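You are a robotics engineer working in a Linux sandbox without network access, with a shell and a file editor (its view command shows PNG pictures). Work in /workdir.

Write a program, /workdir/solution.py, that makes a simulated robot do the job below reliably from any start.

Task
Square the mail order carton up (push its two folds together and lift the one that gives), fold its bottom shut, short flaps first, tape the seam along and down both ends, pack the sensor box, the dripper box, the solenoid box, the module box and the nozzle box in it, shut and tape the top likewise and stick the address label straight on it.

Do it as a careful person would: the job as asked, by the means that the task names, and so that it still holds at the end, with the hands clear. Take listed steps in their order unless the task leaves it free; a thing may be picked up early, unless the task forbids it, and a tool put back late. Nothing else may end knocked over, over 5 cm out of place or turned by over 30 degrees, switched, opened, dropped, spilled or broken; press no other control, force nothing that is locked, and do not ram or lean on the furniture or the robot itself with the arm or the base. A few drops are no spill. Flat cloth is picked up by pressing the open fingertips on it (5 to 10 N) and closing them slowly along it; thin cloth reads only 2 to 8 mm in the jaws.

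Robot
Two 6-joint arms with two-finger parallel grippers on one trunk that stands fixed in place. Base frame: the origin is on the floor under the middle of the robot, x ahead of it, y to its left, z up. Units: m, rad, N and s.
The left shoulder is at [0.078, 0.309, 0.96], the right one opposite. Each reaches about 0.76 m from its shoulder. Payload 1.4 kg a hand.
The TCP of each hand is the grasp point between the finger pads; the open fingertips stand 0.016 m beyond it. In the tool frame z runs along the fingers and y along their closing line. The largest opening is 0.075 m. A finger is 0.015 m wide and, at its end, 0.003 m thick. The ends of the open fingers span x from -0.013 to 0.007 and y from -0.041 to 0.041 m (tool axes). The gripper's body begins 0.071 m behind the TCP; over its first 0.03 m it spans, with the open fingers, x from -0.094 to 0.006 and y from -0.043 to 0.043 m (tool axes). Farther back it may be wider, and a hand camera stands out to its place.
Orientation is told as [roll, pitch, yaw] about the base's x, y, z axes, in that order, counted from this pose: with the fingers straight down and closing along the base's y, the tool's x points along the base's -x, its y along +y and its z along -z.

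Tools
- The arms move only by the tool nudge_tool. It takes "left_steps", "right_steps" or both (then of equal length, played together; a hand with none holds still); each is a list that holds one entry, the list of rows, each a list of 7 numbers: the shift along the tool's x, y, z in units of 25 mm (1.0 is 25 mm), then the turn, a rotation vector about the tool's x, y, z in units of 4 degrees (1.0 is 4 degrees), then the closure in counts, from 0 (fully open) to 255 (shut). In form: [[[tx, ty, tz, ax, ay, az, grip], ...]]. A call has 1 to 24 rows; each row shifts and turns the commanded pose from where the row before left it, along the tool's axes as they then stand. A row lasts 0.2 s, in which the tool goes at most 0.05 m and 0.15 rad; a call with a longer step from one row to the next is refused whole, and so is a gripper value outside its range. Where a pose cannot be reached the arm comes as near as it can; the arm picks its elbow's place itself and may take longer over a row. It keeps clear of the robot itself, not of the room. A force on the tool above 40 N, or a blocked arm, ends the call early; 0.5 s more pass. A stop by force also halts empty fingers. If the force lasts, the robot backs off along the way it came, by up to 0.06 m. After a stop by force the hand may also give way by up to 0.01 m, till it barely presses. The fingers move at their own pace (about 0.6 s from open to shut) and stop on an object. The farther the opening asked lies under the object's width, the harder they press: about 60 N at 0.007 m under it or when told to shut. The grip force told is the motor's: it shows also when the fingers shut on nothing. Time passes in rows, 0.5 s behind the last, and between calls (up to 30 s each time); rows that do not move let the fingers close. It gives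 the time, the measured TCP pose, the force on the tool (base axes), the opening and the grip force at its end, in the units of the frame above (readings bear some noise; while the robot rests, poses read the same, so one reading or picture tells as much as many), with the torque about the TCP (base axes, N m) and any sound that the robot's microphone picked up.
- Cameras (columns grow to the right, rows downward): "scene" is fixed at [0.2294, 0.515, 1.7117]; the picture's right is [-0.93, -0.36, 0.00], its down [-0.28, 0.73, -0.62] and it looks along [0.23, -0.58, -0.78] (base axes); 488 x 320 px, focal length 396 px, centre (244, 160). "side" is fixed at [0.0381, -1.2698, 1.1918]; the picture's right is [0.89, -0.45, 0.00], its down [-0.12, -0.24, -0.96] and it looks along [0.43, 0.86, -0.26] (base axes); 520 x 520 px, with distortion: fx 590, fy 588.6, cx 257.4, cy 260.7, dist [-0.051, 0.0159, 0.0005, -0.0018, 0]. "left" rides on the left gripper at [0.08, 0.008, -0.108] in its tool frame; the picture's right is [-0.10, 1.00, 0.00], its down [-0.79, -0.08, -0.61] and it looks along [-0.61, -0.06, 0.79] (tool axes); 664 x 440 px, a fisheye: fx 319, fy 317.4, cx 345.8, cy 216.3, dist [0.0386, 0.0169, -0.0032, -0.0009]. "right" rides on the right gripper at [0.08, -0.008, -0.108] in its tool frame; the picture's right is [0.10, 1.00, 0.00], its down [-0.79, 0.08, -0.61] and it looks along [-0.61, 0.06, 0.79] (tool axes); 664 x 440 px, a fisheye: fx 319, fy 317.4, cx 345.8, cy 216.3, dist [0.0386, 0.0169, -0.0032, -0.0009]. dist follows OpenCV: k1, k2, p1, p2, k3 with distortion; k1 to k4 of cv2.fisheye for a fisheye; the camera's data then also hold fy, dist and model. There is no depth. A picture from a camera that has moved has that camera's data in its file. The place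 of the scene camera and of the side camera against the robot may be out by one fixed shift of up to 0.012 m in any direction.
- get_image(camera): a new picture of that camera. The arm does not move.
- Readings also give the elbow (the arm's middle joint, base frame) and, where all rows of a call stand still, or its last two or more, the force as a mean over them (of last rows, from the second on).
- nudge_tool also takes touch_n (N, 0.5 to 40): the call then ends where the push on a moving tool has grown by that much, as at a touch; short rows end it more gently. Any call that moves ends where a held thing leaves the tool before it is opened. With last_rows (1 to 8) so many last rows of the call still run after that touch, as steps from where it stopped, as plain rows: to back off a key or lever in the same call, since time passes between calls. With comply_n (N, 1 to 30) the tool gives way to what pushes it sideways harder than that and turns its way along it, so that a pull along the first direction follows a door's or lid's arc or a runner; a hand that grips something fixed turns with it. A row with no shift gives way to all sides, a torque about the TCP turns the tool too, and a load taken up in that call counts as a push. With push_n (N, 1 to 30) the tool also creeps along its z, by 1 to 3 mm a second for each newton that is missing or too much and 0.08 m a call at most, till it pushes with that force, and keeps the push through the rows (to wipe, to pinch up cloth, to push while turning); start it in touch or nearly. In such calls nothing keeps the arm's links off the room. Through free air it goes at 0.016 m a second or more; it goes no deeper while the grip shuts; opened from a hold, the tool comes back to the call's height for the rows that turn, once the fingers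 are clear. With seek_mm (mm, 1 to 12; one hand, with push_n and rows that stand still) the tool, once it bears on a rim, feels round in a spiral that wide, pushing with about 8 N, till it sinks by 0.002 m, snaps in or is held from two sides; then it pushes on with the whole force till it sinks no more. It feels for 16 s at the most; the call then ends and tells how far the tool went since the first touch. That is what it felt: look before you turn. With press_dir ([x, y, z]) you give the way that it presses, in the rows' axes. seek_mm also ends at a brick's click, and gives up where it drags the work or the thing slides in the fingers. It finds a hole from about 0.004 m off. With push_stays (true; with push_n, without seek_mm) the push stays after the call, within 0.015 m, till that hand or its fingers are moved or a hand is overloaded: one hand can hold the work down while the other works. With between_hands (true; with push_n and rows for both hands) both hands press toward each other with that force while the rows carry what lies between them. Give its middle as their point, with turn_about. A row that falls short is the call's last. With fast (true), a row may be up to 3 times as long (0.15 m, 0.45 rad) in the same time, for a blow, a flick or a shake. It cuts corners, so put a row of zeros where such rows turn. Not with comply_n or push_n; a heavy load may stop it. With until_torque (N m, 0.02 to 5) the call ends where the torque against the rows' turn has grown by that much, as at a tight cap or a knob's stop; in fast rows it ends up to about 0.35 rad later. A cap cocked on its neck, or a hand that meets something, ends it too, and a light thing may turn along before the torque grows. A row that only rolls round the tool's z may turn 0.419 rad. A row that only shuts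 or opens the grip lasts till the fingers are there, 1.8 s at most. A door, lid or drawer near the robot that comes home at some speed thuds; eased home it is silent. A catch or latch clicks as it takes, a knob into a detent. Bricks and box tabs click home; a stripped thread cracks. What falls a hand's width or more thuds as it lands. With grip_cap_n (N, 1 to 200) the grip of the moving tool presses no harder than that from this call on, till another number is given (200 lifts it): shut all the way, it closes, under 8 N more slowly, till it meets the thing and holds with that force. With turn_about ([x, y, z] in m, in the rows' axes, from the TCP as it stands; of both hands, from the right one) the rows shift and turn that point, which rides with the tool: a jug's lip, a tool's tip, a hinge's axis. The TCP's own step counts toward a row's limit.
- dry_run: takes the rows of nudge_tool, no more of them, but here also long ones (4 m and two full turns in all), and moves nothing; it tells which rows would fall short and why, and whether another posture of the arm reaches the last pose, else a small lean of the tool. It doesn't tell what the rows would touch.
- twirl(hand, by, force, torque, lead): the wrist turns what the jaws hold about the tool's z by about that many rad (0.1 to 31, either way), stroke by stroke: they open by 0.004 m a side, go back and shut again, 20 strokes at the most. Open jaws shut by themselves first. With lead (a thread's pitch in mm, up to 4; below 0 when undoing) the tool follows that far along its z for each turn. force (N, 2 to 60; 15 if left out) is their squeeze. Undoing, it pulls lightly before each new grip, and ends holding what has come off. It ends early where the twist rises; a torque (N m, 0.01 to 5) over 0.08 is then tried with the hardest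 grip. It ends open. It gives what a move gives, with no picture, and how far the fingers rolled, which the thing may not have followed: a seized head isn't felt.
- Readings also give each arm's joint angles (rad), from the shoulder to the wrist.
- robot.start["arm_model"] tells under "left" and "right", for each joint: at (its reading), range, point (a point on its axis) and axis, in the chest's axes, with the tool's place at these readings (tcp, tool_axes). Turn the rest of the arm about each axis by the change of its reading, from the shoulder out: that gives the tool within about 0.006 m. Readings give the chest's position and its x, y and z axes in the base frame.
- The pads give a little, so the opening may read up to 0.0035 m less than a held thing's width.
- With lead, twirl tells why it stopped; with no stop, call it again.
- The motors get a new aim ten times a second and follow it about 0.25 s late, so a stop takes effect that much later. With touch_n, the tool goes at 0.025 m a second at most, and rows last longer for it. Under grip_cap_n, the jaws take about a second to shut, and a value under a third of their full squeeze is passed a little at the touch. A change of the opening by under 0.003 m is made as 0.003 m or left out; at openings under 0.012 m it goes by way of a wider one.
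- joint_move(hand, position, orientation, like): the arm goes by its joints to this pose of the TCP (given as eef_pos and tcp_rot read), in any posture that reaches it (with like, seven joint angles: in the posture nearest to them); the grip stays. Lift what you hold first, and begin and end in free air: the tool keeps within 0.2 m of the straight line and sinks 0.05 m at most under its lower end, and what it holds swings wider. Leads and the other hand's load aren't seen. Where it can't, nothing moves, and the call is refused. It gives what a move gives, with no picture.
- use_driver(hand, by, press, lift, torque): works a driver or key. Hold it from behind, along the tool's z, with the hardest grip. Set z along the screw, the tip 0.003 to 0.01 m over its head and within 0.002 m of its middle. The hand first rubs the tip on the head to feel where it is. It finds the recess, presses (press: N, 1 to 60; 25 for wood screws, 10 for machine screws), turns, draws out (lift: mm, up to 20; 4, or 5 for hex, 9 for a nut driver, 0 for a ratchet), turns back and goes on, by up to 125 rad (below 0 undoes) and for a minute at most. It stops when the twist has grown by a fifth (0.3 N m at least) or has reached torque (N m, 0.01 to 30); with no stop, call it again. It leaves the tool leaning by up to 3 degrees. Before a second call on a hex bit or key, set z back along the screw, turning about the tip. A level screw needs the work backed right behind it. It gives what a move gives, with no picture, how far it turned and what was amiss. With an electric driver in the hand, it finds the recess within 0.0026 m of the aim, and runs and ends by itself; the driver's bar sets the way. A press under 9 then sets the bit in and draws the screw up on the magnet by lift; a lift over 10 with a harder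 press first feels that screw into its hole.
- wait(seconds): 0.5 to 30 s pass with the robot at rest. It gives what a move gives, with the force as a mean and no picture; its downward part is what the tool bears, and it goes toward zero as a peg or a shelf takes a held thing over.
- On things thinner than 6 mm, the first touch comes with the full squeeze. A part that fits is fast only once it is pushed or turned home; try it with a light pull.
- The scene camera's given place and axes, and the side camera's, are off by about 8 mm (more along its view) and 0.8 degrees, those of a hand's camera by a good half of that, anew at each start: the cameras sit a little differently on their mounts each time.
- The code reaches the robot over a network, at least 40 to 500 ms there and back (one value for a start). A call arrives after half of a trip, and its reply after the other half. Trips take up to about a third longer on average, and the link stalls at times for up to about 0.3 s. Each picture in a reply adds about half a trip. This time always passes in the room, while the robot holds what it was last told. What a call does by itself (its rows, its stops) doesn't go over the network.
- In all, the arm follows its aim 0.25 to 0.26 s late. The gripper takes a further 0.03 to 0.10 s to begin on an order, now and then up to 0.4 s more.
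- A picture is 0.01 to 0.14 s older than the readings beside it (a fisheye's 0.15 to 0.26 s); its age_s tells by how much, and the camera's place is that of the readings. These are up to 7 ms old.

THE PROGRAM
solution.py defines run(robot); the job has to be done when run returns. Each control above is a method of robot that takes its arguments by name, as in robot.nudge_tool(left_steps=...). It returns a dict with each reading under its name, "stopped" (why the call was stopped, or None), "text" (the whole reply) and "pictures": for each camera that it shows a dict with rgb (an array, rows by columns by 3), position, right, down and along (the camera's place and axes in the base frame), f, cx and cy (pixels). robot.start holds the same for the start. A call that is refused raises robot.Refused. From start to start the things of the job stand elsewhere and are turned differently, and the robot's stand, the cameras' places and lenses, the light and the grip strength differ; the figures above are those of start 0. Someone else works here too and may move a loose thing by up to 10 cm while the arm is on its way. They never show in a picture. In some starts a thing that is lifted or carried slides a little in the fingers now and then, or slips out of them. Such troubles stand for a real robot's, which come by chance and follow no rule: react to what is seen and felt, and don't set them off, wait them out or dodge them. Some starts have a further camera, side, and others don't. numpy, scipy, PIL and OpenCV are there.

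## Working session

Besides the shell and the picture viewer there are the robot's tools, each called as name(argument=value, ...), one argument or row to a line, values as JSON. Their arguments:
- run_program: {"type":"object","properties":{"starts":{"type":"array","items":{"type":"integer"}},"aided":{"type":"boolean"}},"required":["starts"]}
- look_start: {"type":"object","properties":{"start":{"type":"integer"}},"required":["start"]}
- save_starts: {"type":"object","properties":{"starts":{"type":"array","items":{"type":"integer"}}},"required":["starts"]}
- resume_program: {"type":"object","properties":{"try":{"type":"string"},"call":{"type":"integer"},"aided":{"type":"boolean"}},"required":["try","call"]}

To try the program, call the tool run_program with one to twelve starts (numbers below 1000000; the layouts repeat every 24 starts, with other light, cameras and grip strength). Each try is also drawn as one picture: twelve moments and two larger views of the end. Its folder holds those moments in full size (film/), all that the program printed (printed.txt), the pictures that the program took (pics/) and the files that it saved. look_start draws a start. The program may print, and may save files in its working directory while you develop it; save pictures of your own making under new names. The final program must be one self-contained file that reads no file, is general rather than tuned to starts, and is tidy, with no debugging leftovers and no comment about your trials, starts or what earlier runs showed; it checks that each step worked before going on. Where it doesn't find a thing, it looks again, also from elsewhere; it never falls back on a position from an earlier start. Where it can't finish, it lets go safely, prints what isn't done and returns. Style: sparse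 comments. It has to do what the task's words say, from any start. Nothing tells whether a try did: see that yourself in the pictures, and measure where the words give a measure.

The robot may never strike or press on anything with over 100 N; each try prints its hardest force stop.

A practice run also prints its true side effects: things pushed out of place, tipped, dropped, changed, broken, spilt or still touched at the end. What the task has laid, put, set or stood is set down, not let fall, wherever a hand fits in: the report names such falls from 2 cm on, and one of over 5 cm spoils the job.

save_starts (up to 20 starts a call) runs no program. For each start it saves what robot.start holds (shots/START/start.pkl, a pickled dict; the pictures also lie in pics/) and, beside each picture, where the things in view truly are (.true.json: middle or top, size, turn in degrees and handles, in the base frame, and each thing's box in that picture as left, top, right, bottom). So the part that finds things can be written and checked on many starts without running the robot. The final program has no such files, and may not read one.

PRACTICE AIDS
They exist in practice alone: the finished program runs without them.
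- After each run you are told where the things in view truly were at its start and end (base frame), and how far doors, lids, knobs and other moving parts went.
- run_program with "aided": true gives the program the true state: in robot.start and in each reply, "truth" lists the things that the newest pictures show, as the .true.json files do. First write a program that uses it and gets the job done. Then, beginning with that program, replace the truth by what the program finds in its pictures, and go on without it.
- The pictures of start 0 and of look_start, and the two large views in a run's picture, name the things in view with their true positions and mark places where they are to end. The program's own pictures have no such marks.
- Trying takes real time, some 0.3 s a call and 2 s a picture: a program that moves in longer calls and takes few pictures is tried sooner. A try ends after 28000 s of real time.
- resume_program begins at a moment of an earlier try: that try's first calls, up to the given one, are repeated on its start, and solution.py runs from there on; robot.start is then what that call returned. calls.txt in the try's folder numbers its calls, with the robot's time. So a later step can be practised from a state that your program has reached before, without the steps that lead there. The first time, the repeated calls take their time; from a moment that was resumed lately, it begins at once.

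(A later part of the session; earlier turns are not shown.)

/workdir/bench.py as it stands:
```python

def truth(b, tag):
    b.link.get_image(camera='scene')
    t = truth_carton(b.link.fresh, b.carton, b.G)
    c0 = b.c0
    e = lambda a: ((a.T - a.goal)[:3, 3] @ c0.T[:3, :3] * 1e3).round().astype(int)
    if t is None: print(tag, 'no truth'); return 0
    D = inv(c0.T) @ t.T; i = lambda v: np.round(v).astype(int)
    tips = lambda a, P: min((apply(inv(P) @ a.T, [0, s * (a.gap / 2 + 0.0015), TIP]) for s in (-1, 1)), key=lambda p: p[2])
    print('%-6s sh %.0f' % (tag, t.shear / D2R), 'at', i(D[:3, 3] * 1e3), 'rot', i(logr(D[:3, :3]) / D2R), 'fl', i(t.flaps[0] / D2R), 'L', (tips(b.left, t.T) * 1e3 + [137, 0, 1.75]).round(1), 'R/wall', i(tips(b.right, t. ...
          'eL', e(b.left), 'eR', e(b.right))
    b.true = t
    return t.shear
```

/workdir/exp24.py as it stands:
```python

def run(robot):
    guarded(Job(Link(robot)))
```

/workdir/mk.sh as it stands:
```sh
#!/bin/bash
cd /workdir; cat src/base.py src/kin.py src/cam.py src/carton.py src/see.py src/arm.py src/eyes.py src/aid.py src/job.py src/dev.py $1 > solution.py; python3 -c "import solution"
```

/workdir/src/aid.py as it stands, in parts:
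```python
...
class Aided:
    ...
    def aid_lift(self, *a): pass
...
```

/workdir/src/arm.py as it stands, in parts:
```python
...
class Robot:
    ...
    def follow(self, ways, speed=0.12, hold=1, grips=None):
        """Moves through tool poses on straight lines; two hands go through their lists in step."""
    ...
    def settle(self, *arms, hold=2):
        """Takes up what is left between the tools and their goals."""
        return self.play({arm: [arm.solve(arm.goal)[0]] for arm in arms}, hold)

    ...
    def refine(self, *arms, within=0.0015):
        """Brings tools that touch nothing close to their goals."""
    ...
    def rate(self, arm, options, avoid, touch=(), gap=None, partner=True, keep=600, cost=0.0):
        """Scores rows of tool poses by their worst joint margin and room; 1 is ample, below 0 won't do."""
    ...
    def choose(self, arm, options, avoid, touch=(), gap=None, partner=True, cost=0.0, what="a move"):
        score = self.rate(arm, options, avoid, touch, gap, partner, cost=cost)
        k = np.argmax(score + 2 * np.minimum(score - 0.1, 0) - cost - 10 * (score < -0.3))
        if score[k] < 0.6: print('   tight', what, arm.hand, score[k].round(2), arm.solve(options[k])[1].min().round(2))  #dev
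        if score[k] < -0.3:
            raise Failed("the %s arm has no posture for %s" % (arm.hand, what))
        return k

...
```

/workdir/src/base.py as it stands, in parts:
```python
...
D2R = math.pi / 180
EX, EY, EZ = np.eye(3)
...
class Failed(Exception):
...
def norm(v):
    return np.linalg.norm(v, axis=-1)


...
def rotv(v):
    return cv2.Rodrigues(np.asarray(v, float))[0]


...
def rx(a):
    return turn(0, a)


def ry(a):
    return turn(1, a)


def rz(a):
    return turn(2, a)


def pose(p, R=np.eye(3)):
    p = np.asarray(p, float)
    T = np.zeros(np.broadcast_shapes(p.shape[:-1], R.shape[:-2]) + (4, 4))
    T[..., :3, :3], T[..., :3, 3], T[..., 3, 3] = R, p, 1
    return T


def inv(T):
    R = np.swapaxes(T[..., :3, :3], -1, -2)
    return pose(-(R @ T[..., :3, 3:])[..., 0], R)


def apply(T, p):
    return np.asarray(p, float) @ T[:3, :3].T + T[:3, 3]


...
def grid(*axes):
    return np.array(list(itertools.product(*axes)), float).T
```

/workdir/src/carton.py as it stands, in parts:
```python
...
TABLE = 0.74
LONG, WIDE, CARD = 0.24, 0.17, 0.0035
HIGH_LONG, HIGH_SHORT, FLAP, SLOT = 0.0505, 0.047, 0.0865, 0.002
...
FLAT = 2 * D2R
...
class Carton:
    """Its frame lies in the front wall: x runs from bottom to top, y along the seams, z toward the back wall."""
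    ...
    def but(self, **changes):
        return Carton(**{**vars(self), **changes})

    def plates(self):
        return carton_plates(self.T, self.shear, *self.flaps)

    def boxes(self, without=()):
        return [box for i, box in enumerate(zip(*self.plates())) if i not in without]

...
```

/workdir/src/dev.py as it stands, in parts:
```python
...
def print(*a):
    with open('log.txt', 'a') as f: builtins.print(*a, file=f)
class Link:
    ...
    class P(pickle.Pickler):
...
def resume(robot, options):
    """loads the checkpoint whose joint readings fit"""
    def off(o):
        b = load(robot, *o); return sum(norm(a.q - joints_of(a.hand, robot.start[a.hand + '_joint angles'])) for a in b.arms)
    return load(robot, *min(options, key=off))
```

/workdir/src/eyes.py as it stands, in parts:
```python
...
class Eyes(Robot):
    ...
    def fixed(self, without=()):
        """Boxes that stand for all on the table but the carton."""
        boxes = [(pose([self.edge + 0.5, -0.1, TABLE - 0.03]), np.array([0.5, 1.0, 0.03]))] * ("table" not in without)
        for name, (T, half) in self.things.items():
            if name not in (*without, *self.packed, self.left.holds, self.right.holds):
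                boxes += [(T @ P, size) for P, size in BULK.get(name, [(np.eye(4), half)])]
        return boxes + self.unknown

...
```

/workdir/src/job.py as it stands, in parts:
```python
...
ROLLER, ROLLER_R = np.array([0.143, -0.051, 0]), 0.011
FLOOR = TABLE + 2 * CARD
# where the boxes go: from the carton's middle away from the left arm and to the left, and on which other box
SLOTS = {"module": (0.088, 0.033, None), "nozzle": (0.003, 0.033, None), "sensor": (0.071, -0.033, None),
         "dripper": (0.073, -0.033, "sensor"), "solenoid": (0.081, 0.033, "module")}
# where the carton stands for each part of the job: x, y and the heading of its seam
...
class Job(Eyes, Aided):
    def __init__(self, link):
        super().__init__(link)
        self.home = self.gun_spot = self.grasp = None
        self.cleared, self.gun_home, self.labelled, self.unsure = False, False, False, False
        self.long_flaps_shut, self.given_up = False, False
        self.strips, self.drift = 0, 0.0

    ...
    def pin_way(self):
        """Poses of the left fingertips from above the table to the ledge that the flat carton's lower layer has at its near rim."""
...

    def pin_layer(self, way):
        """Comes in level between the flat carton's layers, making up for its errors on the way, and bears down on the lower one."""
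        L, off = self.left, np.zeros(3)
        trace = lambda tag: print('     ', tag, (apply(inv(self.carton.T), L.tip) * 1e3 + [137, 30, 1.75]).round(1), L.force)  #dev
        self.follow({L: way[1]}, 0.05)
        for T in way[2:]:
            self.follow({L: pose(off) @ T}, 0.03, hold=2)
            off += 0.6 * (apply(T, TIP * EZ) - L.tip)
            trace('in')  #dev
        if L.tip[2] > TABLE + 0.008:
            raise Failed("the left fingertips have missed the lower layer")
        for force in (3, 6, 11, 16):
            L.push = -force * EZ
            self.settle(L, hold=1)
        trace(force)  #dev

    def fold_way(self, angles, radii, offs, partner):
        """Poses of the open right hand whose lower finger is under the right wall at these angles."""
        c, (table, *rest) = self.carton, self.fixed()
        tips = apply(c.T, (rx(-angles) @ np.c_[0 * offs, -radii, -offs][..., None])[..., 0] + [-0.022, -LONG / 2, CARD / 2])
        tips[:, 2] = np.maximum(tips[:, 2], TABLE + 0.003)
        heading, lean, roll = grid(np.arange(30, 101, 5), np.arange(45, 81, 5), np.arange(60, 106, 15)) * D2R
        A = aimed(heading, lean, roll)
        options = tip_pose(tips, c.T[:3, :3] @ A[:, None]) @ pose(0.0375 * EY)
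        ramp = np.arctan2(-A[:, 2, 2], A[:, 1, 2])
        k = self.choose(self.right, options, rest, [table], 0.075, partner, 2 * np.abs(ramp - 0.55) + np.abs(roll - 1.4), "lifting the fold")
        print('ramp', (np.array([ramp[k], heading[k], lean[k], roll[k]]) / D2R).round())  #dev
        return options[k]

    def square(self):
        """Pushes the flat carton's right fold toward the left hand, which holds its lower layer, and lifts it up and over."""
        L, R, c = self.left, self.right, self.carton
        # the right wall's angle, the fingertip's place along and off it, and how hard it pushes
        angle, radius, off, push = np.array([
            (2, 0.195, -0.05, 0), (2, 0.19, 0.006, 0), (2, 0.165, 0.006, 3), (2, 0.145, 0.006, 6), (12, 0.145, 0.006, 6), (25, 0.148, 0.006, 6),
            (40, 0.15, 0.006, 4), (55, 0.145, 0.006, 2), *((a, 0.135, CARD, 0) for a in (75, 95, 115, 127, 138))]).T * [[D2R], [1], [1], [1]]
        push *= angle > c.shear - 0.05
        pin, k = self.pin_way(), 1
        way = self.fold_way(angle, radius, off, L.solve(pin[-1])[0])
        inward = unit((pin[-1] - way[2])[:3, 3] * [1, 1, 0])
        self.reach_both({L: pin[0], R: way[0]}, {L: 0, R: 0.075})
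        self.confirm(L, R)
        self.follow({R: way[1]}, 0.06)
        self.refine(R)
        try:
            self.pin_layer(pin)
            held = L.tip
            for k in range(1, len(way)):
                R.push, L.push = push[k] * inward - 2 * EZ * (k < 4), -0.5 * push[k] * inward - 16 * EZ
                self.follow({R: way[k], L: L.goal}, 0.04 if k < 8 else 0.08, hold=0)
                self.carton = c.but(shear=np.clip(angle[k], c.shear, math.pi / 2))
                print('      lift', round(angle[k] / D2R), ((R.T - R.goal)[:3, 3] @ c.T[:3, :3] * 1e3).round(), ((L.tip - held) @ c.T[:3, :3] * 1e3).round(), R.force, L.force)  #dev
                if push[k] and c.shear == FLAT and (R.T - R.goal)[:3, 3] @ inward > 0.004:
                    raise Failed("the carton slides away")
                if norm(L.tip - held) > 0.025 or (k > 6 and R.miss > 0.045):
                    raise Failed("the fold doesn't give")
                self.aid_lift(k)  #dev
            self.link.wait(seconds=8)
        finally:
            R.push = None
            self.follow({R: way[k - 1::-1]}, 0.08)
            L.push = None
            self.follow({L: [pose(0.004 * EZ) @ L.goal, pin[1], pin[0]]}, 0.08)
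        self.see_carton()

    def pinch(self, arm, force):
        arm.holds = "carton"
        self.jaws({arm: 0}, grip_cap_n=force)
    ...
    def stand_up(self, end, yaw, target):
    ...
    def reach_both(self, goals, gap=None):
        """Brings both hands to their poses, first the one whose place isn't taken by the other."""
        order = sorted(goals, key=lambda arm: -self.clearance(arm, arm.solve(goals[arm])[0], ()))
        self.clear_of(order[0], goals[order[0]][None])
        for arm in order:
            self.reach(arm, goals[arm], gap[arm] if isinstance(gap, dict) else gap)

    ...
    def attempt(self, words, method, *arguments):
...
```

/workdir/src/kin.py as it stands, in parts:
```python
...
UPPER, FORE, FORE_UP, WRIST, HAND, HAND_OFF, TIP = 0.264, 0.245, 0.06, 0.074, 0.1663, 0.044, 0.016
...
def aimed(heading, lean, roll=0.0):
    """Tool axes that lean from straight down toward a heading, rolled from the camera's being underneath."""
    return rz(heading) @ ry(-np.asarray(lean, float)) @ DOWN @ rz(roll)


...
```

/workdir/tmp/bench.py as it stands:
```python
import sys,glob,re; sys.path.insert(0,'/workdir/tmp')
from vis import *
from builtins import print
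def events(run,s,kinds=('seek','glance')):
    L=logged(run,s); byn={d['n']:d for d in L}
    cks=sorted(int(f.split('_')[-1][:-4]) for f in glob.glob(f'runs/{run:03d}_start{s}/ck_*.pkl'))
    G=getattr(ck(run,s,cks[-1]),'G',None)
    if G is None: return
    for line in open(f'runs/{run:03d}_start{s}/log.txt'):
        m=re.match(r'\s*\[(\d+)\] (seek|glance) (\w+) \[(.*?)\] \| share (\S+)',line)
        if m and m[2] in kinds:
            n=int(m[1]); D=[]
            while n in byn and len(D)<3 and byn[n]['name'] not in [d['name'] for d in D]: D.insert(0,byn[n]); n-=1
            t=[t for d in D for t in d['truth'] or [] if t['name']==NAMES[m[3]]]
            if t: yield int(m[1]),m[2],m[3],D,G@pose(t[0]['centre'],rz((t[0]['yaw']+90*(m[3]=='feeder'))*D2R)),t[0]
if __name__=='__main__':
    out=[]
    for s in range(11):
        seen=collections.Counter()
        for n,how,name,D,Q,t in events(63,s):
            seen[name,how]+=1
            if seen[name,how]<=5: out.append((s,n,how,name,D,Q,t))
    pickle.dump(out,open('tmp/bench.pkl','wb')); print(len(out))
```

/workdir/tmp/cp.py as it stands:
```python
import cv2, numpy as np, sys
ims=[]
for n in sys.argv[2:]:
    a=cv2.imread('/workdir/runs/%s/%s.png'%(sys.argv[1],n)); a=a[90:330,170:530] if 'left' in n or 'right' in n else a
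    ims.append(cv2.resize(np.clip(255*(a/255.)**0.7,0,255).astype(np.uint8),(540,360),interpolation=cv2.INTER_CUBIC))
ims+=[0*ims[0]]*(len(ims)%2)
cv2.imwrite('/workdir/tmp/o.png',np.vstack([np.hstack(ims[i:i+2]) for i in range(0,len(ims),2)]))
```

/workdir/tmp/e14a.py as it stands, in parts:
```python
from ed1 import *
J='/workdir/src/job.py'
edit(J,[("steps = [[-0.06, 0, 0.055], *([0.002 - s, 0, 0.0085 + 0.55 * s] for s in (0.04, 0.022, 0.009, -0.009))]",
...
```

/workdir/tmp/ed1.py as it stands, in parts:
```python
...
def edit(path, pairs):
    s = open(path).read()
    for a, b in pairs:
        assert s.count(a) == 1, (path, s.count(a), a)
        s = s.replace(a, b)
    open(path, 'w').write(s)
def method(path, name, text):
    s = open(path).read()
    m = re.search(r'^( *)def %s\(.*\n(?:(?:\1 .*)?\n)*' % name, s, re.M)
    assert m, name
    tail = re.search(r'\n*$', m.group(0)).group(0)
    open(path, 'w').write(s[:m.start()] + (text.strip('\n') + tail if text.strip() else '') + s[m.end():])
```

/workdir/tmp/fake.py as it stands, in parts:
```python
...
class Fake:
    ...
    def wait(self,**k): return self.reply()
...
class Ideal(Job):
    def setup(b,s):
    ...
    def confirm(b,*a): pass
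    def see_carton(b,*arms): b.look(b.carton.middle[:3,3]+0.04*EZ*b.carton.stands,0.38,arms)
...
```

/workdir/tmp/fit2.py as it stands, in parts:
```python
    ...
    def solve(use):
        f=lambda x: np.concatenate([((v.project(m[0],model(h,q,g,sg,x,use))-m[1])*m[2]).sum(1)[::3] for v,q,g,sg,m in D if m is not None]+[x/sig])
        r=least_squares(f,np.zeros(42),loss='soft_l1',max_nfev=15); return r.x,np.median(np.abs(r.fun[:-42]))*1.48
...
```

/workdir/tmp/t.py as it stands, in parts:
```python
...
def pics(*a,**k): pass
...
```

resume_program(
  try="076_start2",
  call=123,
  aided=true,
)

```text
start 2: the program ran to its end; ended at 268 s after 40 calls; force stops 0; side effects: none; picture: runs/081_start2/film.png
truly, at the start (base frame, m): mail order carton middle [0.502, -0.171, 0.742], turned -82.0 degrees; sensor box middle [0.518, 0.106, 0.76], turned -34.0 degrees; mail order carton inside top [0.458, -0.177, 0.828], turned -82.0 degrees; dripper box middle [0.407, 0.024, 0.757], turned 102.0 degrees; solenoid box middle [0.608, 0.254, 0.76], turned -133.0 degrees; module box middle [0.487, 0.246, 0.756], turned -49.0 degrees; nozzle box middle [0.711, -0.067, 0.755], turned 90.0 degrees; address label middle [0.7, 0.104, 0.815], turned -76.0 degrees; mail order carton left bottom flap middle [0.408, -0.148, 0.749], turned to 0.0 degrees (shut 90.0, open 0.0); mail order carton front bottom flap middle [0.409, -0.183, 0.742], turned to 0.0 degrees (shut 90.0, open 0.0); mail order carton left wall middle [0.497, -0.136, 0.749], turned to 2.0 degrees (shut 90.0, open 0.0); mail order carton back bottom flap middle [0.431, -0.352, 0.752], turned to 0.0 degrees (shut 90.0, open 0.0); mail order carton right bottom flap middle [0.44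, -0.386, 0.745], turned to -0.0 degrees (shut 90.0, open 0.0); mail order carton back wall middle [0.524, -0.339, 0.752], turned to 178.0 degrees (shut 90.0, open 0.0); mail order carton left top flap middle [0.586, -0.124, 0.749], turned to 0.0 degrees (shut 90.0, open 0.0); mail order carton right wall middle [0.529, -0.374, 0.745], turned to 2.0 degrees (shut 90.0, open 0.0)
truly, at the end (base frame, m): sensor box middle [0.518, 0.106, 0.76], turned -34.0 degrees; mail order carton inside top [0.462, -0.174, 0.829], turned -82.0 degrees; dripper box middle [0.451, 0.394, 0.757], turned 166.0 degrees; solenoid box middle [0.608, 0.254, 0.76], turned -133.0 degrees; module box middle [0.487, 0.246, 0.756], turned -49.0 degrees; nozzle box middle [0.348, 0.277, 0.755], turned 135.0 degrees; address label middle [0.7, 0.104, 0.815], turned -76.0 degrees; mail order carton front bottom flap middle [0.413, -0.182, 0.742], turned to -0.4 degrees (shut 90.0, open 0.0); mail order carton left bottom flap middle [0.411, -0.145, 0.761], turned to -0.6 degrees (shut 90.0, open 0.0); mail order carton right bottom flap middle [0.447, -0.383, 0.758], turned to 1.2 degrees (shut 90.0, open 0.0); mail order carton back bottom flap middle [0.438, -0.347, 0.776], turned to -1.2 degrees (shut 90.0, open 0.0); mail order carton right wall middle [0.536, -0.37, 0.756], turned to 9.7 degrees (shut 90.0, open 0.0); red tape gun middle [0.44, -0.662, 0.769], turned 20.0 degrees; mail order carton left wall middle [0.5, -0.132, 0.76], turned to 9.7 degrees (shut 90.0, open 0.0); mail order carton back wall middle [0.53, -0.334, 0.775], turned to 170.3 degrees (shut 90.0, open 0.0); mail order carton right top flap middle [0.625, -0.357, 0.756], turned to 0.0 degrees (shut 90.0, open 0.0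)
truly, parts that move: mail order carton left bottom flap turns from 90 (shut) to 0 (open) degrees: 0 at the start, -0.6 to 3.9 on the way, -0.6 at the end; mail order carton front bottom flap turns from 90 (shut) to 0 (open) degrees: 0 at the start, -2.8 to 0 on the way, -0.4 at the end; mail order carton left wall turns from 90 (shut) to 0 (open) degrees: 2 at the start, 2 to 33.6 on the way, 9.7 at the end; mail order carton back bottom flap turns from 90 (shut) to 0 (open) degrees: 0 at the start, -3 to 0 on the way, -1.2 at the end; mail order carton right bottom flap turns from 90 (shut) to 0 (open) degrees: -0 at the start, -0 to 4.8 on the way, 1.2 at the end; mail order carton back wall turns from 90 (shut) to 0 (open) degrees: 178 at the start, 146.4 to 178 on the way, 170.3 at the end; mail order carton left top flap turns from 90 (shut) to 0 (open) degrees: 0 at the start, 0 to 0 on the way, 0 at the end; mail order carton right wall turns from 90 (shut) to 0 (open) degrees: 2 at the start, 2 to 33.6 on the way, 9.7 at the end
```

```bash
cd /workdir && grep -v "TEXT" runs/081_start2/log.txt | cut -c1-200; python3 tmp/cp.py 081_start2 pin_left up_left up_right up_scene
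```

```text
left (array([-1.038,  1.001, -0.212, -1.533,  0.102,  0.431]), np.float64(0.5880103796983791)) 0.033929142961766884
right (array([-0.718,  0.901, -0.054, -0.831, -0.876, -0.649]), np.float64(0.6600263595431206)) 0.021974909818965428
in [-21.5  -3.6   8.7]
in [-8.5 -1.   8.8]
in [-4.  -1.9  7.4]
in [3.8 0.7 5.7]
in [ 4.6 -0.9  4. ]
in     sh 2 at [ 2 -1  0] rot [0 0 0] fl [0 0 0 0] L [ -2.7 -26.    7. ] R/wall [-101 -104   -2] eL [-9 -4  5] eR [-1 -1  0]
3 [ 4.8 -0.9  2.8]
7 [ 5.9 -0.7  2.5]
12 [ 5.7 -1.3  2.5]
pin    sh 2 at [ 2 -1  0] rot [0 0 0] fl [0 0 0 0] L [ -2.1 -26.3   5.5] R/wall [-101 -104   -2] eL [-8 -5  3] eR [-1 -1  0]
th0    sh 2 at [ 2 -1  0] rot [0 0 0] fl [0 0 0 0] L [ -2.2 -25.7   4.2] R/wall [-106  -88   -5] eL [-10  -5   3] eR [-5  0  0]
th0    sh 2 at [ 2 -1  1] rot [0 0 0] fl [0 0 0 0] L [ -2.2 -25.6   4.3] R/wall [-107  -82   -5] eL [-10  -4   3] eR [-7 -2 -1]
th8    sh 9 at [2 0 0] rot [0 0 0] fl [ 0  1 -1  1] L [ -1.7 -24.6   4.1] R/wall [-107  -81   -4] eL [-8 -3  3] eR [-5 -1  0]
th15   sh 13 at [3 2 2] rot [0 1 1] fl [-2  3 -2  3] L [ -0.8 -24.4   1.6] R/wall [-108  -81   -2] eL [-6 -3  4] eR [-2 -2 -3]
th22   sh 21 at [4 2 1] rot [0 1 1] fl [-3  4 -3  4] L [ -0.6 -24.3   1.4] R/wall [-111  -79   -2] eL [-6 -2  4] eR [-2 -1 -1]
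th30   sh 33 at [4 2 1] rot [0 1 1] fl [-2  5 -3  1] L [ -2.2 -24.8   2. ] R/wall [-111  -77   -4] eL [-7 -3  4] eR [-3  4  5]
down   sh 10 at [4 2 0] rot [0 0 1] fl [ 0  1 -1 -1] L [ -1.4 -24.2   3.7] R/wall [-110 -122   33] eL [-6 -3  4] eR [-1  3 -3]
free   sh 10 at [4 2 0] rot [0 0 1] fl [ 0  1 -1 -1] L [-41.6 -28.5  24.8] R/wall [-110 -122   34] eL [-1 -3  3] eR [-1  3 -2]
later  sh 10 at [4 2 0] rot [0 0 1] fl [ 0  1 -1 -1] L [-41.6 -28.5  24.8] R/wall [-110 -122   34] eL [-1 -3  3] eR [-1  3 -2]
```

View /workdir/tmp/o.png

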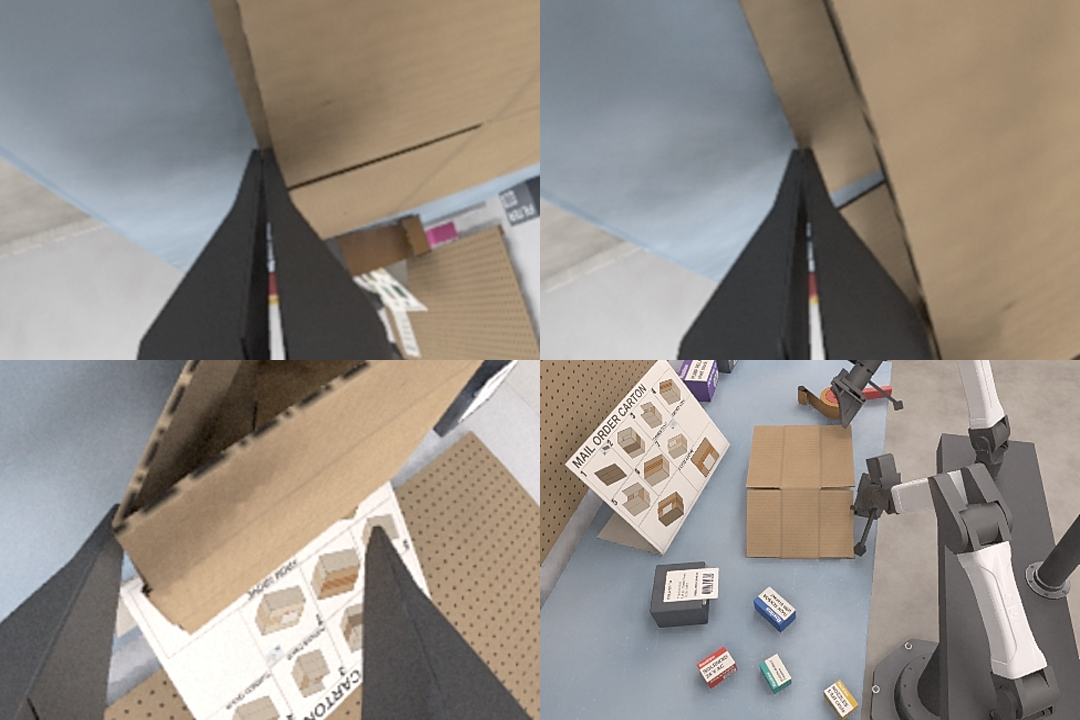

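```bash
cd /workdir && cp -r src tmp/src_ctx16 && cd tmp && cat > e16a.py <<'E'
from ed1 import *
J='/workdir/src/job.py'
method(J,'pin_way','''    def pin_way(self, c):
        """Poses of the shut left fingertips on their way onto the lower layer: between the layers if there is room, else onto its ledge."""
        if c.shear < CRACKED:
            level = 6 + (0, 2, -2)[self.flat_tries % 3]
            steps, tilts = [(-40, 40), (-22, 9), *((x, level) for x in (-15, -8, -2, 4)), (8, 3)], (14,)
        else:
            depth = min(100 * math.sin(c.shear), 30)
            steps, tilts = [(-35, 40), (-20, 14), (0, 10), (depth, 8), (depth, 3)], range(35, 66, 5)
        tilt, lean, roll = grid(tilts, range(10, 61, 5), range(-10, 31, 10) if c.shear > CRACKED else (0,)) * D2R
        tips = apply(c.T, [(x / 1000 - HIGH_LONG - FLAP, -0.02, z / 1000 - CARD / 2) for x, z in steps])
        options = pose(tips, (c.T[:3, :3] @ ry(-tilt) @ aimed(-math.pi / 2, lean, roll))[:, None]) @ pose(-CORNER)
        opened = [box for a in (40, 90, 125) for box in c.but(shear=a * D2R).boxes(without=(0, 4, 8, 9, 10, 11))] * int(c.shear > CRACKED)
        return options[self.choose(self.left, options, self.fixed(("table",)), self.fixed()[:1] + opened, 0, False, 0.3 * np.abs(lean - 0.6), "holding the lower layer")]
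''')
method(J,'pin_layer','''    def pin_layer(self, way):
        """Comes in over the lower layer's rim, making up for its errors on the way, and bears down on it."""
        L, off = self.left, np.zeros(3)
        trace = lambda tag: print('     ', tag, (apply(inv(self.carton.T) @ L.T, CORNER) * 1e3 + [137, 20, 1.75]).round(1), L.force)  #dev
        for T in way:
            self.follow({L: pose(off) @ T}, 0.03, hold=2)
            off += 0.6 * (apply(T, CORNER) - apply(L.T, CORNER))
            trace('in')  #dev
        if apply(L.T, CORNER)[2] > TABLE + 0.009:
            raise Failed("the left fingertips have missed the lower layer")
        for force in (3, 7, 13):
            L.push = force * (0.15 * self.carton.T[:3, 0] - EZ)
            self.settle(L, hold=1)
        trace(16)  #dev
''')
method(J,'fold_way','''    def fold_way(self, c, angles, gap, partner):
        """Poses of the right hand that come up to the right fold, then have a fingertip under it at these angles."""
        table, *rest = self.fixed()
        tilt, lean, roll = grid(range(30, 61, 5), range(10, 51, 5), range(-15, 31, 15)) * D2R
        along, under, taper = (-0.105, 0.009, 0) if gap else (-0.04, 0.03, 0.25)
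        slope = np.maximum(angles, (math.pi / 2 + taper - tilt)[:, None])
        tips = [along, -LONG / 2, 0] - WIDE * rx(-angles)[..., 1] + under * rx(-slope)[..., 1]
        tips = np.concatenate([tips[:, :1] + [[0, -0.025, 0.04], [0, -0.02, 0.004]], tips], 1)
        tips[..., 2] = np.maximum(tips[..., 2], 0 if gap else 0.004)
        options = c.T @ pose(tips, (rx(tilt) @ aimed(0, lean, roll))[:, None]) @ pose(-self.right.point)
        cost = 2 * np.abs(tilt - 0.7 - taper / 2) + np.abs(roll)
        k = self.choose(self.right, options, rest, [table], gap, partner, cost, "lifting the fold")
        print('ramp', (np.array([tilt[k], lean[k], roll[k]]) / D2R).round())  #dev
        return options[k]
''')
method(J,'square','''    def square(self):
        """Pushes the right fold toward the left one, whose layer the left hand holds, and lifts it: a flat carton a little, else up and over."""
        L, R, c = self.left, self.right, self.carton
        flat, inward = c.shear < CRACKED, c.T[:3, 1]
        gap, angles = (0.075, np.linspace(c.shear, 38 * D2R, 5)) if flat else (0, np.linspace(c.shear, 135 * D2R, 9))
        L.point, R.point = CORNER, CORNER - 0.0405 * flat * EY
        pin = self.pin_way(c)
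        above, beside, *way = self.fold_way(c, angles, gap, L.solve(pin[-1])[0])
        self.reach_both({L: pin[0], R: above}, {L: 0, R: gap})
        self.confirm(L, R)
        self.follow({L: pin[1], R: beside}, 0.06)
        self.refine(R)
        self.flat_tries, k = self.flat_tries + 1, 0
        try:
            self.pin_layer(pin[2:])
            held, bearing = L.tip, L.goal
            R.push, L.push = inward - 2.5 * EZ, L.push - 1.5 * inward
            self.follow({R: pose(-0.006 * inward) @ way[0]}, 0.04)
            for k, angle in enumerate(angles):
                rise = min(0.47, math.pi / 2 - angle) if k else -0.45 * flat
                R.push = (4.5 if k else 3.3) * (math.cos(rise) * inward + math.sin(rise) * EZ)
                away = pose(apply(bearing, CORNER), rotv(-0.25 * flat * angle * inward) @ bearing[:3, :3]) @ pose(-CORNER)
                self.follow({R: way[k], L: away}, 0.04 + 0.02 * angle)
                print('      lift', round(angle / D2R), ((R.T - R.goal)[:3, 3] @ c.T[:3, :3] * 1e3).round(), ((L.tip - held) @ c.T[:3, :3] * 1e3).round(), R.force, L.force)  #dev
                self.aid_lift(k)  #dev
                if norm(L.tip - held) > 0.025 or R.miss > 0.045 or (k == 0 and flat and (R.T - R.goal)[:3, 3] @ inward > 0.01):
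                    raise Failed("the fold doesn't give")
            self.link.wait(seconds=8)
        finally:
            self.carton = c.but(shear=max(c.shear, 0.78 * angles[k] - 15 * D2R))
            back = [T for T, angle in zip(way[:k + 1], angles) if angle > self.carton.shear - 0.3 + 0.15 * flat][::-1]
            R.push = None
            self.follow({R: [*back, pose(-0.03 * inward + 0.01 * EZ) @ back[-1]]}, 0.08)
            L.push = None
            self.follow({L: [pose(0.004 * EZ) @ L.goal, pin[1], pin[0]]}, 0.08)
            L.point = R.point = TIP * EZ
        self.see_carton()
''')
edit(J,[("FLOOR = TABLE + 2 * CARD\n","FLOOR = TABLE + 2 * CARD\nCRACKED = 6 * D2R\nCORNER = np.array([0.007, 0.003, TIP])\n"),("self.strips, self.drift = 0, 0.0","self.flat_tries, self.strips, self.drift = 0, 0, 0.0")])
E
python3 e16a.py && cd .. && ./mk.sh exp24.py && sed -n 1,80p tmp/fake.py && grep -n "def find_carton" -A48 src/see.py && grep -n "def clear_work_zone" -B32 -A26 src/job.py
```

```text
# offline stand-in: ideal arms, things are where the program believes
import sys,json,glob,os; sys.path.insert(0,'/workdir/tmp')
from vis import *
import solution
class Fake:
    class Refused(Exception): pass
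    def __init__(self,s=0):
        self.start=pickle.load(open(f'/workdir/shots/{s}/start.pkl','rb')); self.start.pop('truth',None)
        self.q={h:joints_of(h,self.start[h+'_joint angles']) for h in SIDE}; self.gap={h:0.075 for h in SIDE}; self.t=0; self.stop=0
    def reply(self):
        r={'stopped':None,'text':'','time_s':self.t}
        for h,q in self.q.items():
            s=-SIDE[h]; r[h+'_joint angles']=[s*q[0],q[1],0,q[2]+math.pi/2,q[3]+math.pi/2,s*q[4]+math.pi/2,s*q[5]]
            r[h+'_finger_gap']=self.gap[h]; r[h+'_contact_force']=[0,0,0]
        return r
    def joint_move(self,**k): return self.reply()
    def wait(self,**k): return self.reply()
    def nudge_tool(self,**k):
        for h in SIDE:
            if h+'_steps' in k:
                T=fk(h,self.q[h])
                for r in k[h+'_steps'][0]: T=T@pose(np.array(r[:3])*0.025,rotv(np.array(r[3:6])*4*D2R)); self.gap[h]=max(0.075*(1-r[6]/255),self.stop if r[6]==255 and (k.get('grip_cap_n') or self.gap[h]==self.stop) else 0)
                self.q[h]=ik(h,T)[0]; n=len(k[h+'_steps'][0])
        self.t+=0.2*n+0.9
        return self.reply()
class Ideal(Job):
    def setup(b,s):
        os.chdir('/workdir'); T=truth(s); sh=list(start_shots(s).values()); os.makedirs(f'/workdir/tmp/fk{s}',exist_ok=True); os.chdir(f'/workdir/tmp/fk{s}'); open('log.txt','w')
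        b.carton=Carton(true_carton(T)); b.calibrated=True; b.unknown=[]
        for a in b.arms: a.leads=0*a.leads; b.sync(a)
        for n,v in BOXES.items():
            t=T.get(n+' box'); b.things[n]=(pose(t['centre'],rz(t['yaw']*D2R)),np.array(v[1])/2) if t else find_box(sh,n,*AREAS[n])[:2]
        t=T['address label']; b.things['feeder']=pose(t['centre'],rz((t['yaw']+90)*D2R)),np.zeros(3)
        b.things['gun']=find_gun(sh,*(AREAS['gun'] if s!=13 else ((0.58,-0.53),0.08)))[:2]; P,h,share=find_board(sh,*AREAS['board'])
        b.things['board']=(P if share>0.4 else pose([0.8,-0.3,TABLE])),h
        b.edge=find_edge(sh,grid((0,),np.linspace(-0.75,0.3,40),(TABLE,)).T,EX,np.arange(0.15,0.5,0.01)); r=-find_edge(sh,grid(np.linspace(0.4,0.75,20),(0,),(TABLE,)).T,-EY,np.arange(-0.8,-0.25,0.01)); b.rims=r-1.4,r
        solution.print('edge',b.edge,r,'gun',b.things['gun'][0][:2,3],'board',P[:2,3],share)
    def shoot(b,*c): return [None]
    def seek(b,name,shots=()): pass
    def glance(b,arm,name): b.link.robot.stop=0.02 if name=='gun' else 2*b.things[name][1][1]; return np.eye(4)
    def pinch(b,arm,f): b.link.robot.stop=0; super().pinch(arm,f)
    def take_label(b): b.link.robot.stop=0; super().take_label()
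    def confirm(b,*a): pass
    def see_carton(b,*arms): b.look(b.carton.middle[:3,3]+0.04*EZ*b.carton.stands,0.38,arms)
    def aid_step(b,words): solution.print('[%d %.0fs] == %s'%(b.link.n,b.link.t,words))
    def roll(b,S,along,up,tilt,push=(0,0),speed=0.04):
        b.follow({b.right:b.rolling(S,along,up,tilt)},speed); end=LONG/2+CARD; b.heard|={'rip'}
        return along+0.02*(0.003<up<0.01 and along<-end),up-0.02*(along>end+0.005)
    def check_gun(b):
        gun=b.right.T@inv(b.grasp); b.view_along(b.left, apply(gun, HANDLE[0][:3, 3]), gun[:3, :3] @ [0, 0.92, 0.4], (0.2, 0.25, 0.3), (0, 15, 30), 'looking at the tape gun')
    def tape_shows(b): return True
    def is_gone(b,*a): return False
    def pin_layer(b,way): b.follow({b.left:way[2:]})
    def aid_note(b,*a): pass
solution.LEADS[:]=0; solution.STIFF[:]=1e9
if __name__=='__main__':
    for s in map(int,sys.argv[1:]):
        b=Ideal(Link(Fake(s))); b.setup(s); guarded(b); L=open('log.txt').read().split('\n')
        builtins.print(s,L[-2],*[l for l in L if l.startswith(("Couldn","Gave",'  File')) or 'Error' in l][:6],sep='\n   ',flush=True)
314:def find_carton(shots, guess, reach, turn, bent=True):
315-    """The carton near where and how it is expected, and the share of its outline found."""
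316-    halves = guess.plates()[1]
317-    springy = bent and not guess.stands and not guess.taped and guess.shear > FLAT
318-    open_top = guess.stands and guess.taped <= guess.upper
319-    sigma = [0.015, 0.015, 0.1, 0.2 if springy else 1e-4 if guess.shear == FLAT else 0.04]
320-
321-    def scanned(carton):
322-        M = pose(carton.middle[:3, 3])
323-        points = face_points(inv(M) @ carton.plates()[0], halves, 240)
324-        x, score = scan(shots, points, ON_CARD, lambda X: M @ planar(X), [*area((0, 0), reach, 0.024), around(0, turn, 0.14)])[0]
325-        return altered(carton, np.r_[x, 0]), score
326-
327-    def fitted(carton, sigma, spans, inner=False):
328-        x, _, share = fit(shots, lambda x: altered(carton, x).plates()[0], halves, sigma, CARD_COLOURS, spans, inner=inner)
329-        return altered(carton, x), share
330-
331-    shears = np.unique(np.maximum(guess.shear + np.array([0, -0.3, 0.3, -0.6, -0.9, -1.2, -3] if springy else [0]), FLAT))
332-    starts = guess, surest(scanned(guess.but(shear=shear)) for shear in shears)[0]
333-    carton = surest(fitted(start, sigma, (0.016, 0.008, 0.005)) for start in starts)[0]
334-    if open_top and bent:
335-        angles = np.arange(-21, 142, 3) * D2R
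336-        for wall in (0, 2, 1, 3) * 2:
337-            doubt = np.minimum(((angles - guess.flaps[guess.upper, wall]) / 0.6) ** 2, 1)
338-            carton = carton.folded(carton.upper, (wall,), angles[np.argmax(flap_evidence(shots, carton, wall, angles) - 0.15 * doubt)])
339-    carton, share = fitted(carton, sigma + [0.05] * 4 * open_top, (0.008, 0.004, 0.003), carton.stands)
340-    return carton.but(shear=FLAT) if carton.shear < 0.12 else carton, share
341-
342-
343-def tape_contrast(shot, S, along, up, normal):
344-    """How much the seam's band differs from the card beside it on a patch of the shut carton; 0 where that isn't in view."""
345-    x, z, y = grid(along, up, (-0.042, -0.035, -0.01, 0, 0.01, 0.035, 0.042))
346-    points, band = apply(S, np.c_[x, y, z]), np.abs(y) < 0.02
347-    uv = shot.project(points)
348-    seen = ~among("dark", "hidden")[shot.kinds(uv)] & (unit(shot.T[:3, 3] - points) @ S[:3, :3] @ normal > 0.15)
349-    if min((seen & band).sum(), (seen & ~band).sum()) < 6:
350-        return 0.0
351-    tone = shot.sample(shot.tone, uv)[0]
352-    return norm(np.median(tone[seen & band], 0) - np.median(tone[seen & ~band], 0))
796-    def set_down(self, arm):
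797-        name, grasp = arm.holds, self.grasp
798-        spots, worth = self.free_spots(name)
799-        score = self.rate_grasps(arm, name, spots @ grasp)
800-        spot = spots[np.argmax(score + worth - 9 * (score < 0) + 9 * np.minimum(score, 0))]
801-        print('   to', spot[:2, 3])  #dev
802-        self.approach(arm, [pose(0.04 * EZ) @ spot @ grasp, spot @ grasp], within=0.004)
803-        self.aid_note('carry', arm)  #dev
804-        self.follow({arm: pose(-0.002 * EZ) @ spot @ grasp}, 0.05)
805-        self.jaws({arm: 0.075})
806-        arm.release()
807-        self.things[name] = spot, self.things[name][1]
808-        self.follow({arm: pose(0.05 * EZ) @ arm.goal}, 0.1)
809-        self.seek(name, self.shoot(arm, "scene"))
810-
811-    def packing_grasp(self, name, carton):
812-        """The best grasp that takes a box from where it lies to its slot, and its score."""
813-        G, cost = self.slot_grasps(name, carton)
814-        score = self.rate_grasps(self.left, name, self.things[name][0] @ np.stack([G, pose(np.zeros(3), rz(math.pi)) @ G]), carton)
815-        turned, k = np.unravel_index(np.argmax(2 * score - cost), score.shape)
816-        return self.things[name][0] @ pose(np.zeros(3), rz(turned * math.pi)), G[k], score[turned, k]
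817-
818-    def in_the_way(self, name):
819-        P, half = self.things[name]
820-        near = box_distance(apply(P, grid((-1, 0, 1), (-1, 0, 1), (0,)).T * half), self.work_zone()).min() < 0.005
821-        return near or self.packing_grasp(name, standing(PACKING))[2] < 0.1
822-
823-    def work_zone(self):
824-        half = np.array([LONG / 2 + 0.015, WIDE / 2 + 0.015, 0.1])
825-        zone = [(pose([x, y, TABLE], rz(yaw)), half) for x, y, yaw in (SHORT_FLAPS, TAPING, TIPPING, PACKING)]
826-        return zone + [(self.carton.T, np.array([HIGH_LONG + FLAP, LONG / 2 + 0.025, 0.1]))] * bool(self.carton.shear < 0.5)
827-
828:    def clear_work_zone(self):
829-        """Moves the boxes that are in the way, or that couldn't be taken later, to spots beside the work."""
830-        for _ in range(3):
831-            for name in sorted(SLOTS, key=lambda name: -self.things[name][0][1, 3]):
832-                if self.in_the_way(name):
833-                    self.restage(name)
834-        self.cleared = True
835-
836-    def slot_way(self, name, grasp):
837-        """Tool poses from above the open carton down to a box's slot, with the hand's camera inside the near flap."""
838-        L, F, T = self.left, floor_frame(self.carton), self.slot(name, self.carton) @ grasp
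839-        last = over_slot(F, T)
840-        heights = np.linspace(0.238, last[2, 3] - FLOOR, 9)
841-        rows = SLOTS[name][1] * np.clip((0.203 - heights) / 0.09, 0, 1)
842-        s, lean = grid(np.arange(-0.03, 0.081, 0.005), np.arange(15, 61, 5) * D2R)
843-        options = F @ np.array([pose(np.c_[s, 0 * s + y, 0 * s + z], aimed(0, lean)) for y, z in zip(rows, heights)])
844-        options[-1] = last
845-        held, L.held = L.held, self.box_balls(name, grasp)
846-        try:
847-            way = self.thread(L, options, [end_walls(F)] * 9, [()] * 9, 2 * self.things[name][1][1], what="reaching into the carton")
848-        finally:
849-            L.held = held
850-        return np.concatenate([way, [T]])
851-
852-    def pack_box(self, name):
853-        L = self.left
854-        P, grasp, score = self.packing_grasp(name, self.carton)
```

```bash
cd /workdir && sed -i 's/c.shear < CRACKED/c.shear == FLAT/; s/c.shear > CRACKED/c.shear > FLAT/; /^CRACKED/d' src/job.py && ./mk.sh exp24.py && cat > tmp/map16.py <<'E'
from fake import *
from builtins import print as P
class M(Ideal):
    def choose(b,arm,options,avoid,touch=(),gap=None,partner=True,cost=0.0,what=''):
        score=b.rate(arm,options,avoid,touch,gap,partner,cost=cost); k=np.argmax(score+2*np.minimum(score-0.1,0)-cost-10*(score<-0.3)); b.sc.append(score[k]); return k
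    def approach(b,*a,**k): raise Failed('x')
def scores(b,c):
    b.sc=[]; L,R=b.arms
    for sh,gap,top,n in ((FLAT,0.075,38,5),(0.24,0,135,9)):
        d=c.but(shear=sh); R.point=CORNER-0.0405*(gap>0)*EY; pin=b.pin_way(d); b.fold_way(d,np.linspace(sh,top*D2R,n),gap,L.solve(pin[-1])[0])
    b.carton=c.but(shear=math.pi/2)
    try: b.stand_up(0,28*D2R,(0.455,-0.12))
    except Failed: pass
    return np.array(b.sc)
if __name__=='__main__':
    b=M(Link(Fake(0))); b.setup(0); b.things={}; b.edge=0.24
    for yaw in map(int,sys.argv[1:]):
        P('yaw',yaw)
        for x in (0.38,0.42,0.46,0.5,0.54,0.58,0.62):
            P(x,*(''.join(str(int(np.clip(s*10,0,9))) if s>0 else '-' for s in scores(b,Carton(pose([x,y,TABLE+CARD/2],rz(yaw*D2R))))) for y in (-0.3,-0.24,-0.18,-0.12,-0.06)),flush=True)
E
cd tmp && (python3 map16.py -30 -15 > m1.txt 2>&1 & python3 map16.py 0 15 30 > m2.txt 2>&1; wait); cat m1.txt m2.txt
```

```text
yaw -30
0.38 9999- 9999- 9999- 9999- 9497-
0.42 9999- 9999- 9999- 9999- 9399-
0.46 99999 99993 9999- 9999- 9299-
0.5 89999 99995 99991 9999- 9999-
0.54 -9999 99999 99995 99991 9999-
0.58 -9999 09999 99998 99996 99994
0.62 -9999 -9999 09999 99998 99998
yaw -15
0.38 9999- 9999- 9999- 9999- 9999-
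0.42 9999- 9999- 9999- 9999- 9999-
0.46 9999- 9999- 9999- 9999- 9999-
0.5 99999 99996 99991 9999- 9999-
0.54 19999 99999 99994 99990 9999-
0.58 -9999 89999 99998 99993 9999-
0.62 -9599 -9999 99999 99996 99993
yaw 0
0.38 9999- 9999- 9999- 9999- 9999-
0.42 9989- 9999- 9999- 9999- 9999-
0.46 9979- 9999- 9999- 9999- 9999-
0.5 3979- 9998- 9999- 9999- 9999-
0.54 09287 99965 99993 99990 9999-
0.58 -9029 59959 99999 99996 99991
0.62 -9-69 -9709 99959 99989 99993
yaw 15
0.38 9906- 9989- 9999- 9999- 9999-
0.42 09-8- 9989- 9998- 9999- 9999-
0.46 09-2- 9974- 9998- 9999- 9999-
0.5 -9--- 994-- 9996- 9999- 9999-
0.54 -5--- 3922- 999-- 9996- 9996-
0.58 ----9 08--9 998-9 999-8 99919
0.62 ----4 -4--9 496-9 999-9 999-9
yaw 30
0.38 ----- 9926- 9956- 9999- 9998-
0.42 ----- 19--- 9952- 9996- 9999-
0.46 ----- 02--- 9922- 999-- 9996-
0.5 ----- ----- 992-- 997-- 999--
0.54 ----- ----- 7---- 987-- 999--
0.58 ----- ----8 0---9 917-9 989-8
0.62 ----- ----2 ----9 9-2-9 9-9-9
```

```bash
cd /workdir && for s in 0 2 5 6 7 8 9 10 11; do echo "-- $s"; grep -A7 -m1 "== stand the carton up" runs/076_start$s/log.txt | awk 'NR>1 && /==/{exit} {print}' | cut -c1-130; done; grep -n "^ *3[0-9][0-9]" runs/076_start7/calls.txt | head -0
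```

```text
-- 0
[366 573s] == stand the carton up
  [370] confirm lies 0.598 -0.182 yaw -14 sh 82 fl [ 0 -1  0  1] [ 0  0 -1  0] | share 0.84 err 1 mm 0.1 deg sh 0 [0 0 1 0]
  [382] see up0 0.455 -0.110 yaw -62 sh 79 fl [ 0 -1 -1  1] [1 0 0 1] | share 0.89 err 1 mm 0.4 deg sh 0 [ 0  1  2 -1]
-- 2
[261 441s] == stand the carton up
  [264] confirm lies 0.636 -0.185 yaw -15 sh 88 fl [0 0 0 0] [0 0 0 0] | share 0.66 err 1 mm 1.0 deg sh 0 [0 0 0 0]
  [276] see up0 0.456 -0.118 yaw -62 sh 84 fl [0 0 0 0] [0 0 0 0] | share 0.89 err 1 mm 0.3 deg sh -0 [0 0 0 1]
-- 5
[422 636s] == stand the carton up
   astray 424 left [0.02  0.043] [-0.013 -0.028  0.009 -0.026 -0.009 -0.004] [-4.1  2.7  2.6]
  [429] confirm lies 0.596 -0.239 yaw -24 sh 84 fl [0 0 0 0] [0 0 0 0] | share 0.86 err 3 mm 0.4 deg sh 0 [0 0 0 0]
  [441] see up0 0.458 -0.118 yaw -62 sh 80 fl [0 0 0 0] [0 0 0 0] | share 0.87 err 3 mm 0.0 deg sh 0 [ 0 -1  0  0]
-- 6
[309 526s] == stand the carton up
  [313] confirm lies 0.634 -0.184 yaw -1 sh 91 fl [ 0  1  0 -1] [0 0 0 0] | share 0.88 err 0 mm 0.0 deg sh -0 [ 0 -1  0  1]
  [325] see up0 0.458 -0.116 yaw -62 sh 88 fl [ 0  1  1 -1] [0 0 0 0] | share 0.89 err 0 mm 0.0 deg sh -0 [-1 -1  2  0]
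-- 7
[249 476s] == stand the carton up
  [254] confirm lies 0.584 -0.182 yaw -12 sh 92 fl [0 0 0 0] [0 0 0 0] | share 0.70 err 1 mm 0.4 deg sh 0 [0 0 0 0]
  [266] see lies 0.605 -0.103 yaw -13 sh 86 fl [  0   0 -37   0] [0 0 0 0] | share 0.18 err 27 mm 120.0 deg sh 6 [0 0 0 0] BAD
  [271] see lies 0.605 -0.103 yaw -13 sh 86 fl [  0   0 -37   0] [0 0 0 0] | share 0.60 err 2 mm 0.0 deg sh 1 [ 0  0 37  0] BAD
  [276] see lies 0.605 -0.103 yaw -13 sh 86 fl [  0   0 -37   0] [0 0 0 0] | share 0.69 err 2 mm 180.0 deg sh 9 [0 0 0 0] BAD
-- 8
[258 456s] == stand the carton up
  [264] confirm lies 0.582 -0.198 yaw -19 sh 90 fl [0 0 0 0] [0 0 0 0] | share 0.89 err 3 mm 0.3 deg sh 0 [0 0 0 0]
  [276] see up0 0.458 -0.114 yaw -62 sh 87 fl [0 0 1 0] [0 0 0 0] | share 0.90 err 0 mm 0.2 deg sh 0 [0 1 1 0]
-- 9
[280 464s] == stand the carton up
  [285] confirm lies 0.620 -0.235 yaw -6 sh 92 fl [0 0 0 0] [0 0 0 0] | share 0.77 err 3 mm 0.3 deg sh -0 [0 0 0 0]
  [297] see up0 0.455 -0.114 yaw -62 sh 87 fl [0 0 0 0] [1 0 0 0] | share 0.83 err 2 mm 0.2 deg sh 0 [0 0 1 1]
-- 10
[199 342s] == stand the carton up
  [203] confirm lies 0.588 -0.212 yaw -4 sh 92 fl [0 0 0 0] [0 0 0 0] | share 0.82 err 4 mm 0.9 deg sh 1 [0 0 0 0]
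   astray 211 right [0.017 0.035] [-0.016  0.04  -0.001 -0.007  0.    -0.   ] [1.9 1.9 2.5]
  [216] see lies 0.586 -0.105 yaw -10 sh 90 fl [  1   0 -34   0] [0 0 0 0] | share 0.34 err 35 mm 120.3 deg sh 0 [0 0 0 0] BAD
  [221] see lies 0.586 -0.105 yaw -10 sh 90 fl [  1   0 -34   0] [0 0 0 0] | share 0.79 err 1 mm 180.0 deg sh 1 [0 0 0 0] BAD
-- 11
[204 395s] == stand the carton up
  [209] confirm lies 0.579 -0.190 yaw -18 sh 90 fl [0 0 0 0] [0 0 0 0] | share 0.92 err 1 mm 0.4 deg sh -0 [0 0 0 0]
      [212] TEXT stopped in row 7 (left hand): the held thing left the tool; the commanded pose is now the measured one
stopped: stopped in row 7 (left hand): the held thing left the tool; the commanded pose is now the measured one [] [('left', array
Couldn't stand the carton up: a move was stopped
```

```bash
cd /workdir && cat > exp34.py <<'E'

def run(robot):
    b = resume(robot, [(76, 7, '249'), (76, 10, '199'), (76, 8, '258')])
    b.c0 = b.carton.but(); L = b.left
    follow = b.follow
    def slow(ways, speed=0.12, **k):
        w = np.reshape(ways.get(L, np.zeros((0, 4, 4))), (-1, 4, 4))
        if L.holds != 'carton': return follow(ways, speed, **k)
        for i, T in enumerate([L.goal, *w]):
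            if i: follow({L: T}, speed)
            truth(b, 'w%d' % i)
            P = b.true.plates()[0][6]; D = inv(P) @ L.T
            print('       tcp/flap', (D[:3, 3] * 1e3 + [43.25, 0, 0]).round(), 'z', D[:3, 2].round(2), 'gap', L.gap, 'F', L.force, 'q', L.q.round(2), 'low %.0f' % (1e3 * (min(Q[2, 3] - np.abs(Q[2, :3]) @ h for Q, h in b.true.boxes()) - TABLE)))
            if len(w) > 1 and i in (0, 2, 4, 7): pics(b, 'w%d' % i, ('scene',))
    b.follow = slow
    b.aid_step = lambda w: None
    b.attempt('stand', b.stand_up, 0, 28 * D2R, (0.455, -0.12))
E
./mk.sh "bench.py exp34.py"
```

```text
(no output)
```

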